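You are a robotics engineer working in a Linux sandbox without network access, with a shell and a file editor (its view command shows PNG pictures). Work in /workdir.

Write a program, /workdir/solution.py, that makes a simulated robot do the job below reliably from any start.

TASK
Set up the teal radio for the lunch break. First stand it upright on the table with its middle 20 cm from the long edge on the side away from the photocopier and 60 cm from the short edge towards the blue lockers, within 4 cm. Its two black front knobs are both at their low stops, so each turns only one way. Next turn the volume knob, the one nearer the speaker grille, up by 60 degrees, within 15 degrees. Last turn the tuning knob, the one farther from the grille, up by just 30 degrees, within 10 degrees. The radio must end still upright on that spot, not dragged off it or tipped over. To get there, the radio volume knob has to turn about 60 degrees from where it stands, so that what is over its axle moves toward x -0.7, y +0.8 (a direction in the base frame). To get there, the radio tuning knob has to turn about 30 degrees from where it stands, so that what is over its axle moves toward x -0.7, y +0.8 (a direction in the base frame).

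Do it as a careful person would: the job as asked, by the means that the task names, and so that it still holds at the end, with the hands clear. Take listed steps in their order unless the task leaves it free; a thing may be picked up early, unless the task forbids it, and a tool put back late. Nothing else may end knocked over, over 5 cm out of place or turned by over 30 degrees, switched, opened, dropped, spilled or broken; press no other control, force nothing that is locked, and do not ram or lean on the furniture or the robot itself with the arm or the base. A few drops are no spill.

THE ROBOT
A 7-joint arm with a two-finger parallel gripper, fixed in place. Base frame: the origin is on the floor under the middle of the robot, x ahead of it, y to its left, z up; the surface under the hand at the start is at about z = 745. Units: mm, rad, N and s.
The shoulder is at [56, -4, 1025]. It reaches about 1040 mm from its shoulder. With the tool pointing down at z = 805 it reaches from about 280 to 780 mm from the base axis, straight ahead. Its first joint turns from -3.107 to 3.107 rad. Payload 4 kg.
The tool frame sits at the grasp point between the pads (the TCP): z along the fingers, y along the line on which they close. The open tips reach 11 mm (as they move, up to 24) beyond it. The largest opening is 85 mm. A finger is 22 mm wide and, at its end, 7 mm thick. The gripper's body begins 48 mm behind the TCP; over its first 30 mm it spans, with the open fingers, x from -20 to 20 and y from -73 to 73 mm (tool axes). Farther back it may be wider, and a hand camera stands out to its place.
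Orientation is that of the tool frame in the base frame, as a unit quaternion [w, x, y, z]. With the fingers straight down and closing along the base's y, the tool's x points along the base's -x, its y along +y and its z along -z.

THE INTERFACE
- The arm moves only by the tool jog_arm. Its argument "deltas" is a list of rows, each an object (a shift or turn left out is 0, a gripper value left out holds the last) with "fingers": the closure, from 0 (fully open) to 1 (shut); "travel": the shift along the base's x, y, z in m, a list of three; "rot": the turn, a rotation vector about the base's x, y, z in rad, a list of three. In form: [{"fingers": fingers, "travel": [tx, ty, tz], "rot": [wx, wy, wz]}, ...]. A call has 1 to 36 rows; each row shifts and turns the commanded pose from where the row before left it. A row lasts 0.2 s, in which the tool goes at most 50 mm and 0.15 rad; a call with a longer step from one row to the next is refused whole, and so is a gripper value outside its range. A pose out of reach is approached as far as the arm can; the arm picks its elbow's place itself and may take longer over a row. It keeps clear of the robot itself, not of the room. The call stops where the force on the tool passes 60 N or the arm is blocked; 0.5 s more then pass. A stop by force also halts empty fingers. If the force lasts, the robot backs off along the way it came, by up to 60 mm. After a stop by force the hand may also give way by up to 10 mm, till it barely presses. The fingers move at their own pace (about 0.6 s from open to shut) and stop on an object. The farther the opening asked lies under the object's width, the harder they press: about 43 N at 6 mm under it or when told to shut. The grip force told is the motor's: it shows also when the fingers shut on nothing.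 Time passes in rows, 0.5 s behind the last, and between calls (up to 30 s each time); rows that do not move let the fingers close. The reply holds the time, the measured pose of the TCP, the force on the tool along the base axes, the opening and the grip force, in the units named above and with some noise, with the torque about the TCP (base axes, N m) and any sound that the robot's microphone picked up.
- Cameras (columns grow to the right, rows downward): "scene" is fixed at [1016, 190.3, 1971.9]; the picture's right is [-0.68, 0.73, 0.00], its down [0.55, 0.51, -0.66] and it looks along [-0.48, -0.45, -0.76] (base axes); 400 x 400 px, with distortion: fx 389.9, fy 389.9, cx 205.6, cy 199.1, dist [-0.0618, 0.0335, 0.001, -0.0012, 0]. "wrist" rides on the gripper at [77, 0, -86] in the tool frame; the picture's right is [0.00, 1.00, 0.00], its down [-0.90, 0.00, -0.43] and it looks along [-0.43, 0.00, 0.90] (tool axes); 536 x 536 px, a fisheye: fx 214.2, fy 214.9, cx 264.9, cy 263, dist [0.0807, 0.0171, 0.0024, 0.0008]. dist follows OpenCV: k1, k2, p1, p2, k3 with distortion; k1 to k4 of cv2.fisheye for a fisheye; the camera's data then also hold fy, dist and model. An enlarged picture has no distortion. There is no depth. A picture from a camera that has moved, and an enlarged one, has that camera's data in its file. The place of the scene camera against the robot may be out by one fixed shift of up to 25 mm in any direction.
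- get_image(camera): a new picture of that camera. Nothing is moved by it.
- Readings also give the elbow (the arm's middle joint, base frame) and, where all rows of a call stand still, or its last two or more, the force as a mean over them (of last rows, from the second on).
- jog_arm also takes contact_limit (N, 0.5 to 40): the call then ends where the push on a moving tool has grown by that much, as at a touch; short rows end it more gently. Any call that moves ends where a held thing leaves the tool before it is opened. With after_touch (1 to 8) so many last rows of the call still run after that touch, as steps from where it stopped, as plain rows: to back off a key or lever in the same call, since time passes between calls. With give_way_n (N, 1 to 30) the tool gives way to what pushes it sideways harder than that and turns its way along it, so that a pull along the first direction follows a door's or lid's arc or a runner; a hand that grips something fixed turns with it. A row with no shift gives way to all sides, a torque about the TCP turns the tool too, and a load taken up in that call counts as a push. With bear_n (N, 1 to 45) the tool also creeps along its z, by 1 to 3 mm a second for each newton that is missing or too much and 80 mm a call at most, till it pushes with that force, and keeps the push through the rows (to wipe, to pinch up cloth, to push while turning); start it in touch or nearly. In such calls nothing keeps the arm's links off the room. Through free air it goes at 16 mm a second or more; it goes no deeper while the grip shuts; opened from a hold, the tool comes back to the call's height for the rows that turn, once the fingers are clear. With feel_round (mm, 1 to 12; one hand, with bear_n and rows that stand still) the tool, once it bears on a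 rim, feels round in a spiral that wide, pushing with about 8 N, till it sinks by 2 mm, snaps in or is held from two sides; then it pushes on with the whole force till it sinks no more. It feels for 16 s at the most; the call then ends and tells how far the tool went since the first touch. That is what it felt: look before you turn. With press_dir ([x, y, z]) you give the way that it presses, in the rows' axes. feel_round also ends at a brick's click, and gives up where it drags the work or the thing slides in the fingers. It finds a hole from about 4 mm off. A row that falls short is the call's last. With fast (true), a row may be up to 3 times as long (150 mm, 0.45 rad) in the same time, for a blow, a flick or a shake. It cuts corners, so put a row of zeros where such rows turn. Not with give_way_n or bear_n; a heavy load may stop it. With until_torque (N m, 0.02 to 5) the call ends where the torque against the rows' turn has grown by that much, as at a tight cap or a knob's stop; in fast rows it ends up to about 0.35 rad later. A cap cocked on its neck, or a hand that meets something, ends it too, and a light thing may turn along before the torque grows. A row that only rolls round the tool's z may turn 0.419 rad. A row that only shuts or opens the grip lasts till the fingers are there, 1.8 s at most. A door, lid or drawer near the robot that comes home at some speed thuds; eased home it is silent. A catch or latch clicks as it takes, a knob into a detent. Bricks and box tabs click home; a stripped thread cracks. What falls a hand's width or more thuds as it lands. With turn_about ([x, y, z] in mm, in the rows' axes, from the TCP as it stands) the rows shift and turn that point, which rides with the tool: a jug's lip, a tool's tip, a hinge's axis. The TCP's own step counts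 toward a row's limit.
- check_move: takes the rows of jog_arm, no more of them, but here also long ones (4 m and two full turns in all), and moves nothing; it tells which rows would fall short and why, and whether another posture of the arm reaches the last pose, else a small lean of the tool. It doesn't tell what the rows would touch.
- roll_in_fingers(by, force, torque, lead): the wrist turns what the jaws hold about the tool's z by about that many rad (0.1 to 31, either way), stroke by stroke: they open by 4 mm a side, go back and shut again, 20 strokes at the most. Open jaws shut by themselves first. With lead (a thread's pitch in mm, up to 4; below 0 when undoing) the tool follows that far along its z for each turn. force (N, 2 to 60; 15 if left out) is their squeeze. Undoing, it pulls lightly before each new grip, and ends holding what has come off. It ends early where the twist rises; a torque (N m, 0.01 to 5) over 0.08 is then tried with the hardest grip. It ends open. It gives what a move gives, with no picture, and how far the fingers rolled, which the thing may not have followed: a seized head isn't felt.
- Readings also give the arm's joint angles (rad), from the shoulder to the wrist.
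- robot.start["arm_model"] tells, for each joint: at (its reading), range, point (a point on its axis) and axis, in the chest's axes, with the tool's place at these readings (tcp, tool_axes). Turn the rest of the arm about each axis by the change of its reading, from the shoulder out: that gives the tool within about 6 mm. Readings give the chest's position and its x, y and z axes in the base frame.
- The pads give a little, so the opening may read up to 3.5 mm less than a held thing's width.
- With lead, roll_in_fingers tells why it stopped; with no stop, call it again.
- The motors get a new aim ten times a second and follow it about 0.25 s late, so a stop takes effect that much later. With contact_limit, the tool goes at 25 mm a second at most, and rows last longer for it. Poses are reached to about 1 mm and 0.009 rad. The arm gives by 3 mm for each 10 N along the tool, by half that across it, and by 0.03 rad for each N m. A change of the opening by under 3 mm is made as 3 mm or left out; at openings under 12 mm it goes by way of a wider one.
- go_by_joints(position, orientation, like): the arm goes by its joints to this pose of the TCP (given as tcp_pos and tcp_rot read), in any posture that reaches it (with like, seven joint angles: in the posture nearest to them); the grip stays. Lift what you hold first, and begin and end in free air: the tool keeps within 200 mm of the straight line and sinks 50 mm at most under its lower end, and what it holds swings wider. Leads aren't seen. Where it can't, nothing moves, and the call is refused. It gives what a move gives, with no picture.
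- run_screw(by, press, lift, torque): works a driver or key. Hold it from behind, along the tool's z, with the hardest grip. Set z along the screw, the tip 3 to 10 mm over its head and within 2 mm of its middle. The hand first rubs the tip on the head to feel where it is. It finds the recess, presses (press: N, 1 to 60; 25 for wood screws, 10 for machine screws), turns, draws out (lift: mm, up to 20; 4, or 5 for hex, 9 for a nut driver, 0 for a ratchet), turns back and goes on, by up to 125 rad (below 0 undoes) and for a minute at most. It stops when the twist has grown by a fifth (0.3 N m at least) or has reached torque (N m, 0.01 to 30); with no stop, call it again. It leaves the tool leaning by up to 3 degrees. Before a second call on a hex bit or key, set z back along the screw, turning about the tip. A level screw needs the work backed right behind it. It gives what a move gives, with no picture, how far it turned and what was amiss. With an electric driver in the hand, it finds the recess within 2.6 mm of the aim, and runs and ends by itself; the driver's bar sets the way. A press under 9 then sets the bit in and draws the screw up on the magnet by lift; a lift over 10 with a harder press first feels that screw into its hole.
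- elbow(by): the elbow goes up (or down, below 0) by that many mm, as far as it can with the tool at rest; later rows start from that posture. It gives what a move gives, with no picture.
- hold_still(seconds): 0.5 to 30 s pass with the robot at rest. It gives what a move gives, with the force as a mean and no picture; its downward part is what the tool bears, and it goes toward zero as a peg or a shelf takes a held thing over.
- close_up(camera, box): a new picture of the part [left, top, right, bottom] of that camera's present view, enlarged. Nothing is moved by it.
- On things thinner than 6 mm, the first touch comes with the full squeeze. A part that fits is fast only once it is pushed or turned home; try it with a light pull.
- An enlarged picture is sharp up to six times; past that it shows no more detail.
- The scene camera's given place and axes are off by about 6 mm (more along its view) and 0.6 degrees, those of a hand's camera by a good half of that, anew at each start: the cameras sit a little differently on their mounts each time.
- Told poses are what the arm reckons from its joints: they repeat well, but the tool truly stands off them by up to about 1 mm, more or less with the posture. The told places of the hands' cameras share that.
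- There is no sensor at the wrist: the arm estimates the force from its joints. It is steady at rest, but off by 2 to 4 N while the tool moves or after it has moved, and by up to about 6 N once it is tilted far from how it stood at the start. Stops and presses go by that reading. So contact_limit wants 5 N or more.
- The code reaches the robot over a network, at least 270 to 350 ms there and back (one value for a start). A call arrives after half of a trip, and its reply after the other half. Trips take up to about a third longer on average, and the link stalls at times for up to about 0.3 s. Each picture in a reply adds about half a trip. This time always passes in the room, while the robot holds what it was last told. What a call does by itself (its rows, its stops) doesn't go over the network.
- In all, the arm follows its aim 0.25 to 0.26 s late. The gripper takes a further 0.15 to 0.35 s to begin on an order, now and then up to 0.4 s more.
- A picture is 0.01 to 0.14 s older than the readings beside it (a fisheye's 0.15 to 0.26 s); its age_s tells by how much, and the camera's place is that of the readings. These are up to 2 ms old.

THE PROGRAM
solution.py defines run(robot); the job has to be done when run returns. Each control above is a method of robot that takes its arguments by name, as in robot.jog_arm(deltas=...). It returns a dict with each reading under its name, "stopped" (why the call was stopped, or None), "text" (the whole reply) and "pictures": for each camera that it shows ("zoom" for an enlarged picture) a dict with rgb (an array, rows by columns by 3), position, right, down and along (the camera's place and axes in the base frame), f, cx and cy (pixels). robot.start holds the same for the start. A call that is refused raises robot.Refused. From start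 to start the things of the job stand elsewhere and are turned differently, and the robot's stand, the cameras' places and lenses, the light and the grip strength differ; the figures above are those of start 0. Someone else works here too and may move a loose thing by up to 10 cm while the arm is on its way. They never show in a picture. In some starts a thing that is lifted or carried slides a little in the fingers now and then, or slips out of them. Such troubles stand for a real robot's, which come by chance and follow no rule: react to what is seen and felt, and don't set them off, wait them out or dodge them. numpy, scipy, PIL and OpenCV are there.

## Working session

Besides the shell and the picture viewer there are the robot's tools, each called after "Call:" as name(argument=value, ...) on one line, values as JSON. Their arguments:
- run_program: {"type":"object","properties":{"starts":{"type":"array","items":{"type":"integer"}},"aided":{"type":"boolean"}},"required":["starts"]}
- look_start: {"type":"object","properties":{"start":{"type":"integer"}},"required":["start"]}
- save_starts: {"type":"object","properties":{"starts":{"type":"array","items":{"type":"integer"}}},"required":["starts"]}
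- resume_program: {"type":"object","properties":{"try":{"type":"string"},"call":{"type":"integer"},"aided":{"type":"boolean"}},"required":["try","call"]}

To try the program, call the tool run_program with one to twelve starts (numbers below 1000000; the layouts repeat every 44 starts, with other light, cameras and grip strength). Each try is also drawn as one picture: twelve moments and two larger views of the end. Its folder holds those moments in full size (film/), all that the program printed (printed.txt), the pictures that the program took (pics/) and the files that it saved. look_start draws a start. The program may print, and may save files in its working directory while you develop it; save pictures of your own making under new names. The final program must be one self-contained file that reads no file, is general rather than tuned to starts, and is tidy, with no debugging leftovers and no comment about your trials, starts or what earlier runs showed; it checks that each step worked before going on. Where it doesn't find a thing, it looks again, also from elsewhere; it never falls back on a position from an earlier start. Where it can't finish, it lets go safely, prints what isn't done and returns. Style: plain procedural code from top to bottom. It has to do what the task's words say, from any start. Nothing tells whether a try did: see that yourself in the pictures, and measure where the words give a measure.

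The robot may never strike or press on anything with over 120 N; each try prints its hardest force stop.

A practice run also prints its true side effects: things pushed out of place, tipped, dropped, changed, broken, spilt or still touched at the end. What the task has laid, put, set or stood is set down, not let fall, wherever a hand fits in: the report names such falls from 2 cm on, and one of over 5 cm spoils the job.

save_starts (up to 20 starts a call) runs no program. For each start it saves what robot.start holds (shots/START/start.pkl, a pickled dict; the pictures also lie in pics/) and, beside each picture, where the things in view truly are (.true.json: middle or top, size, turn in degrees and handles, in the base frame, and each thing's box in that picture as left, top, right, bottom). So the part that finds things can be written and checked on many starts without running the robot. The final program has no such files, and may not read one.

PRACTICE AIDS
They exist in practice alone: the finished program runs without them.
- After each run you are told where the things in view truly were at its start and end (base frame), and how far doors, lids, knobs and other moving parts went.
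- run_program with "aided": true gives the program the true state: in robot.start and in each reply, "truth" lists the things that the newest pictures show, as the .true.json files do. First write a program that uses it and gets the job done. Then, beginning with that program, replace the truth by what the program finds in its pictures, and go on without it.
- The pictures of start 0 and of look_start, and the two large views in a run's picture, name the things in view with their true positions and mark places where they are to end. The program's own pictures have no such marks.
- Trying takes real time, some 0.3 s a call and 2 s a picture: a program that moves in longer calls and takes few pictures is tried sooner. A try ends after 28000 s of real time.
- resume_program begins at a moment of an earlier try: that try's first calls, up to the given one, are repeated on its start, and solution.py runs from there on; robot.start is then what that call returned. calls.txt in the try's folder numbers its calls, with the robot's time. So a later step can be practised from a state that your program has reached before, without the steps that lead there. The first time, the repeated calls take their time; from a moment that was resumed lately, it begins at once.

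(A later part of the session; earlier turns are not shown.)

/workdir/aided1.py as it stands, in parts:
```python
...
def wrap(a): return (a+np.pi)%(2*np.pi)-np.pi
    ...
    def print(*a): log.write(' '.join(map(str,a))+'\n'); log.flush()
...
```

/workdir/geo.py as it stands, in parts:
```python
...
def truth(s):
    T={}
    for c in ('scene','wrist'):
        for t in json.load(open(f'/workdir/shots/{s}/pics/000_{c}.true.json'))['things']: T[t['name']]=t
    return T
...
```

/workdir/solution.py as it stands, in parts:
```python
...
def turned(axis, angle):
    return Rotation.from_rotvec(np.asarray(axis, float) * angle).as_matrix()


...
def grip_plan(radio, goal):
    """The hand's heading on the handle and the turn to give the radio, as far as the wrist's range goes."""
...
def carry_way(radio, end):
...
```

```bash
cd /workdir && for d in runs/010_*; do echo "$d: $(grep -E 'survey|fit|carry|stage False|None [0-9]|Stopped' $d/log.txt | sed 's/  */ /g' | tr '\n' ';')"; done; cat runs/010_start101/log.txt; grep -h stage runs/010_*/log.txt | awk '{print $NF}' | sort -n | head -8 | tr '\n' ' '
```

```text
runs/010_start100: survey [ 292. -336. -2.51] [ 199.38 -455.94 -1.58] [ 0.8 -1.1 6.4]; fit [ 287.07 -332.5 0.67] 0.97; fit [ 199.88 -456.39 1.57] 0.92; fit [ 199.11 -459.14 1.57] 0.93;
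runs/010_start101: survey [ 300. -352. -2.3] [ 143.53 -454. -1.57] [-0. -1.3 2.1]; fit [ 300.91 -352.33 0.84] 0.92; carry ended 0.0 [0.1, 1.4, 0.7] stopped in row 8: the held thing left the tool; the commanded pose is now the measured one; fit [ 298.6 -456.36 0.85] 0.95; carry ended 10.6 [0.0, 2.5, 2.5] None; fit [ 301.25 -453.69 0.85] 0.98; carry ended 0.0 [-0.1, 0.9, 1.1] stopped in row 7: the held thing left the tool; the commanded pose is now the measured one; fit [ 265.51 -456.69 1.02] 0.7; fit [ 264.87 -456.43 1.02] 0.96; fit [ 143.05 -452.8 1.59] 0.94; fit [ 141.98 -455.3 1.6 ] 0.86;
runs/010_start102: survey [ 244. -392. 2.51] [ 97.53 -504. -1.57] [ 1.8 -0.3 7.1]; fit [ 241.05 -391.64 2.57] 0.95; fit [ 100.84 -502.88 1.58] 0.97; fit [ 99.21 -505.33 1.59] 0.93;
runs/010_start103: survey [ 364. -488. -2.09] [ 153.76 -504. -1.57] [1.5 2.2 4.7]; fit [ 364.33 -492.09 1.06] 0.99; fit [ 155.58 -505.8 1.58] 0.95; fit [ 153.62 -502.9 1.56] 0.98;
runs/010_start104: survey [ 340. -376. -0.73] [ 151.76 -402. -1.57] [ 1.5 -1.5 -6.2]; fit [ 343.29 -372.15 2.44] 0.99; fit [ 152.02 -402.75 1.57] 0.94; fit [ 151.54 -398.58 1.56] 0.96;
runs/010_start105: survey [ 276. -336. -0.42] [ 98.24 -449.2 -1.58] [ 4.2 1.4 -1.8]; fit [ 275.32 -333.43 2.68] 0.99; fit [ 105.98 -446.03 1.55] 0.97; fit [ 104.96 -443.03 1.53] 0.96;
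runs/010_start106: survey [ 300. -616. -1.68] [ 93.76 -458. -1.57] [ 0. -0.6 -8. ]; fit [ 303.09 -631.22 1.44] 0.98; fit [ 96.31 -457.51 1.58] 0.92; fit [ 94.3 -460.06 1.59] 0.91;
runs/010_start107: survey [ 348. -400. -0.84] [ 143.53 -452. -1.57] [-0.3 -0.7 4.9]; fit [ 353.22 -398.17 2.28] 0.89; fit [ 145.87 -452.13 1.58] 0.86; fit [ 145.18 -453.93 1.58] 0.93;
runs/010_start108: survey [ 196. -576. -3.14] [ 147.76 -452. -1.57] [-0.7 2.1 6.6]; fit [ 195.42 -582.87 -0. ] 0.99; fit [ 151.32 -450.15 1.58] 0.95; fit [ 149.57 -448.04 1.57] 0.95;
runs/010_start109: survey [ 340. -344. -2.93] [ 147.77 -451.07 -1.58] [-2.2 1.6 1.9]; fit [ 344.29 -338.26 0.26] 0.99; fit [ 149.78 -450.51 1.56] 0.96; fit [ 147.8 -447.9 1.55] 0.79;
runs/010_start110: survey [ 276. -472. -1.68] [ 149.53 -450. -1.57] [-1.2 0.2 3.1]; fit [ 277.41 -474.87 1.55] 0.91; fit [ 149.46 -449.2 1.57] 0.95; fit [ 147.87 -447. 1.56] 0.93;
runs/010_start111: survey [ 316. -480. 1.99] [ 197.76 -456. -1.57] [ 3.5 2.2 -0. ]; fit [ 316.48 -477.14 1.99] 1.0; fit [ 197.67 -458.15 1.56] 0.98; fit [ 196.7 -459.85 1.57] 0.97;
survey [ 300.  -352.    -2.3] [ 143.53 -454.     -1.57] [-0.  -1.3  2.1]
   fit [ 300.91 -352.33    0.84] 0.92
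   stage True [ 301.13 -353.16    0.83] 0.56
   stage True [ 301.63 -353.6     0.83] 0.39
   carry ended 0.0 [0.1, 1.4, 0.7] stopped in row 8: the held thing left the tool; the commanded pose is now the measured one
   fit [ 298.6  -456.36    0.85] 0.95
   stage True [ 298.87 -456.78    0.85] 0.58
   stage True [ 299.21 -457.48    0.84] 0.38
   carry ended 10.6 [0.0, 2.5, 2.5] None
   fit [ 301.25 -453.69    0.85] 0.98
   stage True [ 301.52 -453.84    0.85] 0.59
   stage True [ 302.02 -454.34    0.85] 0.38
   carry ended 0.0 [-0.1, 0.9, 1.1] stopped in row 7: the held thing left the tool; the commanded pose is now the measured one
   fit [ 265.51 -456.69    1.02] 0.7
   fit [ 264.87 -456.43    1.02] 0.96
   stage True [ 264.76 -456.06    1.02] 0.54
   stage True [ 265.71 -457.18    1.01] 0.38
   fit [ 143.05 -452.8     1.59] 0.94
   volume [  82.6 -507.   801. ] -0.1
   near [0.2 1.  0. ] [-2.297, 1.169, -0.255, 1.424, -0.82, 1.302, 2.934]
   grip 26.2 [-1.2, 2.5, 1.2] 19.4
   turned [-2.6, 1.2, 1.8] None
   volume [  81.4 -508.2  801. ] 59.5
   tuning [  82.1 -554.   801. ] -1.1
   near [ 1.  -0.5  0. ] [-2.236, 1.229, -0.244, 1.241, -0.834, 1.367, 2.84]
   grip 26.2 [-1.3, 1.8, 1.9] 19.3
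   turned [-2.4, 1.8, 1.4] None
   tuning [  82.3 -555.2  801. ] 29.3
   fit [ 141.98 -455.3     1.6 ] 0.86
{'place': np.True_, 'volume': np.True_, 'tuning': np.True_} 143.7
0.38 0.38 0.38 0.39 0.39 0.4 0.42 0.45 
```

```bash
cd /workdir && cat > sim_path.py <<'EOF'
import numpy as np, json, glob, solution as S
from geo import truth
T={}
lay=[]
for s in range(44):
    t=truth(s); t2={**truth(s+44),**t} if s<16 else t
    tb=None
    if 'lunch table' in t2: tb=np.array(t2['lunch table']['top'][:2])
    for n,rel in (('pepper mill',(80,-30)),('empty lime can',(400,280)),('salt shaker',(0,-20)),('paper cup',(470,100)),('empty cherry can',(-420,300)),('sugar pourer',(-100,-40))):
        if tb is None and n in t2: tb=np.array(t2[n]['centre'][:2])-rel
    if tb is None or 'radio' not in t2: print('skip',s); continue
    lay.append((s,tb,np.array([*t2['radio']['centre'][:2],np.radians(t2['radio']['yaw'])])))
    for n,v in t2.items():
        if 'centre' in v and 'radio' not in n and 'key' not in n: T[n]=(np.array(v['centre'][:2])-tb,v.get('size'))
OBS=[(80,-30,28),(0,-20,21),(-100,-40,34),(400,280,33),(470,100,40),(200,-190,45),(-420,300,33)]+[(x,65-8,8) for x in range(353,590,15)]+[(353,y,8) for y in range(-130,60,15)]
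OBS=np.array(OBS,float)
def clear(p,tb):
    q=(OBS[:,:2]+tb-p[:2])@S.turned(S.UP,p[2])[:2,:2]
    d=np.abs(q)-np.array([130,43])+15; body=np.linalg.norm(np.maximum(d,0),axis=1)+np.minimum(d.max(1),0)-15
    d=np.abs(q-[75,-52])-np.array([37,10]); kn=np.linalg.norm(np.maximum(d,0),axis=1)+np.minimum(d.max(1),0)
    c=np.minimum(body,kn)-OBS[:,2]
    return c.min(),c.argmin()
def path_clear(r,tb):
    goal=np.array([tb[0],tb[1]+200,-np.pi/2]); h,turn=S.grip_plan(r,goal)
    way=S.carry_way(r,np.array([goal[0],goal[1],r[2]+turn]))
    return min(clear(p,tb) for p in way)
if __name__=='__main__':
    for n,v in T.items(): print(n,v)
    print(sorted(round(path_clear(r,tb)[0]) for s,tb,r in lay))
    print('start clear',sorted(round(clear(r,tb)[0]) for s,tb,r in lay))
    rng=np.random.default_rng(0); res=[]
    for s,tb,r in lay:
        for i in range(60):
            a=rng.uniform(0,6.28); d=rng.uniform(40,100); q=r+[d*np.cos(a),d*np.sin(a),rng.uniform(-.3,.3)]
            if clear(q,tb)[0]<10 or q[1]-tb[1]>400-50: continue
            res.append(path_clear(q,tb))
    res=np.array(res); print(len(res),[(t,round((res[:,0]<t).mean(),3)) for t in (-30,-10,0,5)],np.unique(res[res[:,0]<0,1],return_counts=True))
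EOF
python sim_path.py
```

```text
empty lime can (array([400., 280.]), [66.0, 66.0, 122.0])
pepper mill (array([ 80., -30.]), [56.0, 56.0, 180.0])
salt shaker (array([  0., -20.]), [42.0, 42.0, 88.0])
paper cup (array([470., 100.]), [79.0, 75.0, 90.0])
bread roll (array([355., -50.]), None)
empty cherry can (array([-420.,  300.]), [66.0, 66.0, 122.0])
sugar pourer (array([-100.,  -40.]), [68.0, 68.0, 135.0])
label maker (array([-463.,  135.]), [210.0, 135.0, 61.0])
orange mug (array([ 200., -189.]), [117.0, 78.0, 95.0])
muffin (array([465., -55.]), [75.0, 75.0, 75.0])
bread tray (array([410., -50.]), [130.0, 230.0, 25.0])
[5, 10, 23, 38, 43, 43, 45, 46, 50, 51, 56, 57, 61, 62, 65, 66, 66, 66, 66, 66, 66, 66, 66, 66, 66, 66, 66, 66, 66, 66, 66, 67, 67, 68, 68, 69, 69, 69, 69, 69, 69, 69, 69, 69]
start clear [10, 16, 23, 27, 28, 33, 36, 36, 45, 46, 47, 48, 49, 55, 56, 58, 58, 62, 62, 69, 79, 85, 87, 91, 93, 94, 97, 98, 100, 100, 101, 103, 116, 124, 127, 131, 146, 148, 150, 159, 170, 172, 176, 178]
2060 [(-30, np.float64(0.0)), (-10, np.float64(0.0)), (0, np.float64(0.0)), (5, np.float64(0.0))] (array([], dtype=float64), array([], dtype=int64))
```

```bash
cd /workdir && ls runs/010_start100/film && cat > filmdiff.py <<'EOF'
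import glob,sys,numpy as np,cv2
from PIL import Image
ims=[]
for d in sorted(glob.glob(sys.argv[1])):
    fs=sorted(f for f in glob.glob(d+'/film/*.png'))
    fs=[f for f in fs if Image.open(f).size==Image.open(fs[0]).size]
    a=np.array(Image.open(fs[0]).convert('RGB')).astype(float); b=np.array(Image.open(fs[11]).convert('RGB')).astype(float)
    df=cv2.GaussianBlur(np.abs(a-b).max(2),(0,0),1)
    im=(b*0.6+60); im[df>22]=im[df>22]*[1,0.3,0.3]+[60,0,0]
    h=im.shape[0]; im=cv2.resize(np.clip(im,0,255).astype(np.uint8)[h//8:h*3//4,:],(320,200)); cv2.putText(im,d.split('start')[-1],(3,14),0,.5,(0,0,0),2); ims.append(im)
while len(ims)%4: ims.append(ims[0]*0)
Image.fromarray(np.vstack([np.hstack(ims[i:i+4]) for i in range(0,len(ims),4)])).save('m1.png')
EOF
python filmdiff.py 'runs/0[01][089]_*'
```

```text
00_0s.png
01_5s.png
02_18s.png
03_23s.png
04_29s.png
05_40s.png
06_46s.png
07_60s.png
08_65s.png
09_72s.png
10_85s.png
11_89s.png
```

View /workdir/m1.png

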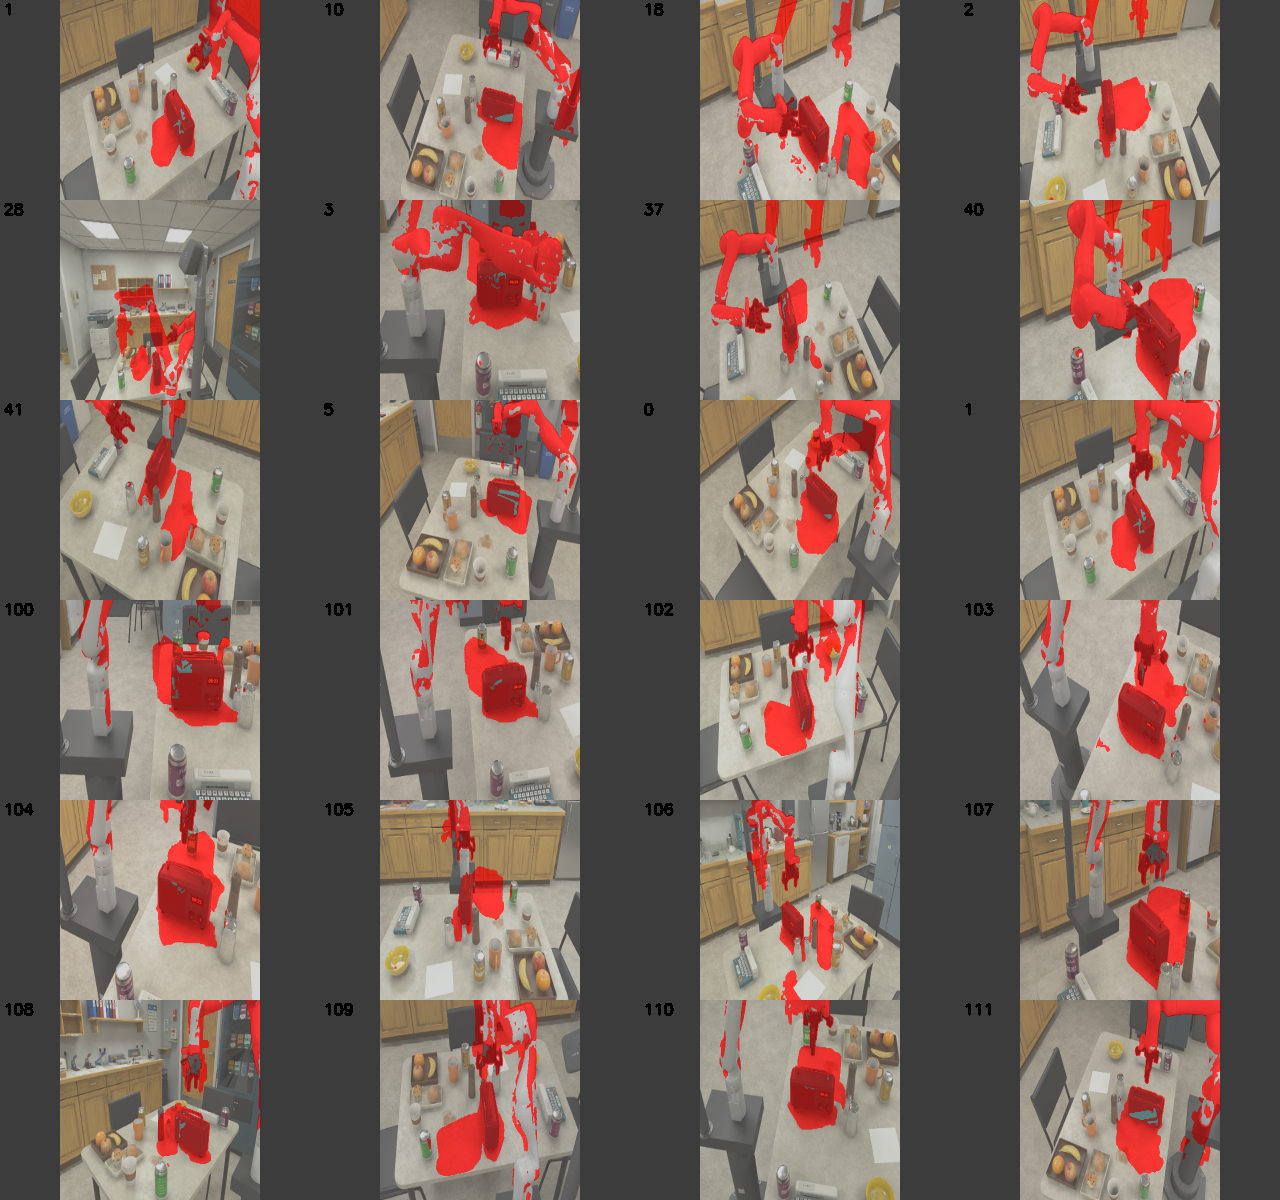

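```bash
cd /workdir && sed -i 's/+\[(x,65-8,8) for x in range(353,590,15)\]+\[(353,y,8) for y in range(-130,60,15)\]/+[(x,15-8,8) for x in range(303,525,15)]+[(303,y,8) for y in range(-107,10,15)]/' sim_path.py && python - <<'EOF'
from sim_path import *
for s,tb,r in lay:
    c=path_clear(r,tb)
    if c[0]<45: print(s,(r[:2]-tb).round(),np.degrees(r[2]).round(),'start',np.round(clear(r,tb)),'path',np.round(c),np.degrees(S.grip_plan(r,np.array([tb[0],tb[1]+200,-np.pi/2]))).round())
print('short turns',[(s,round(np.degrees(S.wrap(r[2]+S.grip_plan(r,np.array([tb[0],tb[1]+200,-np.pi/2]))[1]+np.pi/2)))) for s,tb,r in lay if abs(S.wrap(r[2]+S.grip_plan(r,np.array([tb[0],tb[1]+200,-np.pi/2]))[1]+np.pi/2))>0.01])
print('turns',sorted(round(np.degrees(S.grip_plan(r,np.array([tb[0],tb[1]+200,-np.pi/2]))[1])) for s,tb,r in lay))
EOF
python sim_path.py | tail -1
```

```text
4 [74. 70.] 176.0 start [28.  0.] path [43.  0.] [-4. 94.]
18 [204.  21.] -97.0 start [27.  0.] path [10.  0.] [-97.   7.]
20 [45. 67.] 180.0 start [23.  1.] path [38.  1.] [-180.   90.]
21 [194. 311.] -165.0 start [46.  3.] path [45.  3.] [-165.   75.]
28 [203.  40.] -102.0 start [16.  0.] path [5. 0.] [-102.   12.]
30 [223. 130.] -24.0 start [13.  7.] path [27.  7.] [-24. -66.]
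41 [219.  23.] 98.0 start [18. 23.] path [22. 24.] [  98. -188.]
short turns [(0, -13), (10, -1), (23, -1), (36, -7)]
turns [-188, -183, -179, -164, -142, -140, -109, -104, -103, -96, -66, -64, -61, -50, -43, -40, -28, -25, -3, 2, 7, 12, 14, 19, 21, 30, 36, 42, 51, 55, 56, 74, 75, 80, 89, 90, 92, 94, 108, 123, 123, 126, 155, 155]
2030 [(-30, np.float64(0.0)), (-10, np.float64(0.0)), (0, np.float64(0.0)), (5, np.float64(0.0))] (array([], dtype=float64), array([], dtype=int64))
```

```bash
cd /workdir && grep -E '^(at|grip|lift|lane|goal|down) ' runs/008_start1/log.txt | head -6 | cut -c1-220; grep -l -E 'left the tool' runs/008_*/log.txt; grep -h -E '^(lane|goal) ' runs/008_*/log.txt | grep -E 'left|None F .* [0-9]\.[0-9] [0-9.]+ \[' | sed -E 's/\[[-0-9., ]{35,}\]//' | cut -c1-230; grep -h near runs/010_*/log.txt | awk '{print $NF}' | sort -n | tr '\n' ' '
```

```text
at 21.0 [228.9, -466.2, 933.8] [-1.508, 0.593, -0.469, 1.484, 0.288, 1.14, 1.004] None F [-1.2, -1.2, -1.1] [0.08, -0.18, -0.04] 55.1 0.0 []
grip 22.8 [228.7, -466.0, 933.9] [-1.508, 0.593, -0.469, 1.484, 0.288, 1.14, 1.004] None F [-1.5, -1.2, -0.9] [0.08, -0.32, -0.12] 11.8 36.0 []
lift 24.5 [228.9, -466.2, 951.5] [-1.532, 0.576, -0.504, 1.461, 0.288, 1.178, 1.007] None F [-1.8, -1.4, -10.7] [0.13, -0.23, -0.03] 11.8 35.8 []
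lane 26.5 [228.3, -500.1, 951.1] [-1.518, 0.644, -0.483, 1.337, 0.3, 1.23, 1.037] None F [-2.1, -1.0, -9.9] [0.06, -0.22, -0.1] 11.8 35.9 []
goal 30.6 [150.8, -499.9, 951.6] [-1.874, 0.707, -0.874, 1.405, 0.545, 1.279, 2.524] None F [-1.1, -1.0, -11.0] [0.21, -0.14, -0.11] 11.8 35.7 []
down 33.5 [151.5, -499.6, 934.9] [-1.869, 0.723, -0.862, 1.435, 0.557, 1.239, 2.517] stopped in row 6: the force on the tool changed by as much as was asked; the commanded pose now lies on the row's line, as far along as
runs/008_start18/log.txt
runs/008_start2/log.txt
runs/008_start41/log.txt
runs/008_start5/log.txt
lane 26.3 [303.7, -626.7, 958.7]  stopped in row 1: the held thing left the tool; the commanded pose is now the measured one F [-0.8, -0.8, -0.5] [0.15, -0.07, -0.1] 0.0 34.9 []
lane 29.4 [341.6, -452.4, 956.8]  None F [1.4, -2.5, 5.1] [0.27, 0.11, 0.0] 5.6 12.9 []
goal 30.9 [341.2, -452.7, 958.8]  stopped in row 1: the held thing left the tool; the commanded pose is now the measured one F [-0.1, 0.0, 0.1] [-0.07, -0.22, -0.15] 0.0 16.6 []
goal 52.4 [302.5, -451.5, 958.6]  stopped in row 6: the held thing left the tool; the commanded pose is now the measured one F [1.4, -0.9, 0.2] [0.19, 0.07, -0.06] 0.0 18.0 []
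goal 36.7 [183.2, -401.4, 959.1]  stopped in row 26: the held thing left the tool; the commanded pose is now the measured one F [-0.3, 0.2, 2.1] [-0.02, -0.1, -0.03] 0.0 25.5 []
lane 28.6 [157.2, -450.4, 952.0]  stopped in row 4: the held thing left the tool; the commanded pose is now the measured one F [0.7, 0.0, 1.8] [0.11, 0.16, 0.04] 0.0 33.3 []
lane 47.2 [156.7, -450.6, 952.0]  stopped in row 3: the held thing left the tool; the commanded pose is now the measured one F [0.6, 0.6, 1.7] [-0.1, 0.13, 0.11] 0.0 30.4 []
2.136] 2.154] 2.183] 2.185] 2.241] 2.269] 2.44] 2.442] 2.443] 2.449] 2.471] 2.492] 2.532] 2.571] 2.597] 2.616] 2.66] 2.662] 2.731] 2.787] 2.84] 2.876] 2.906] 2.934] 
```

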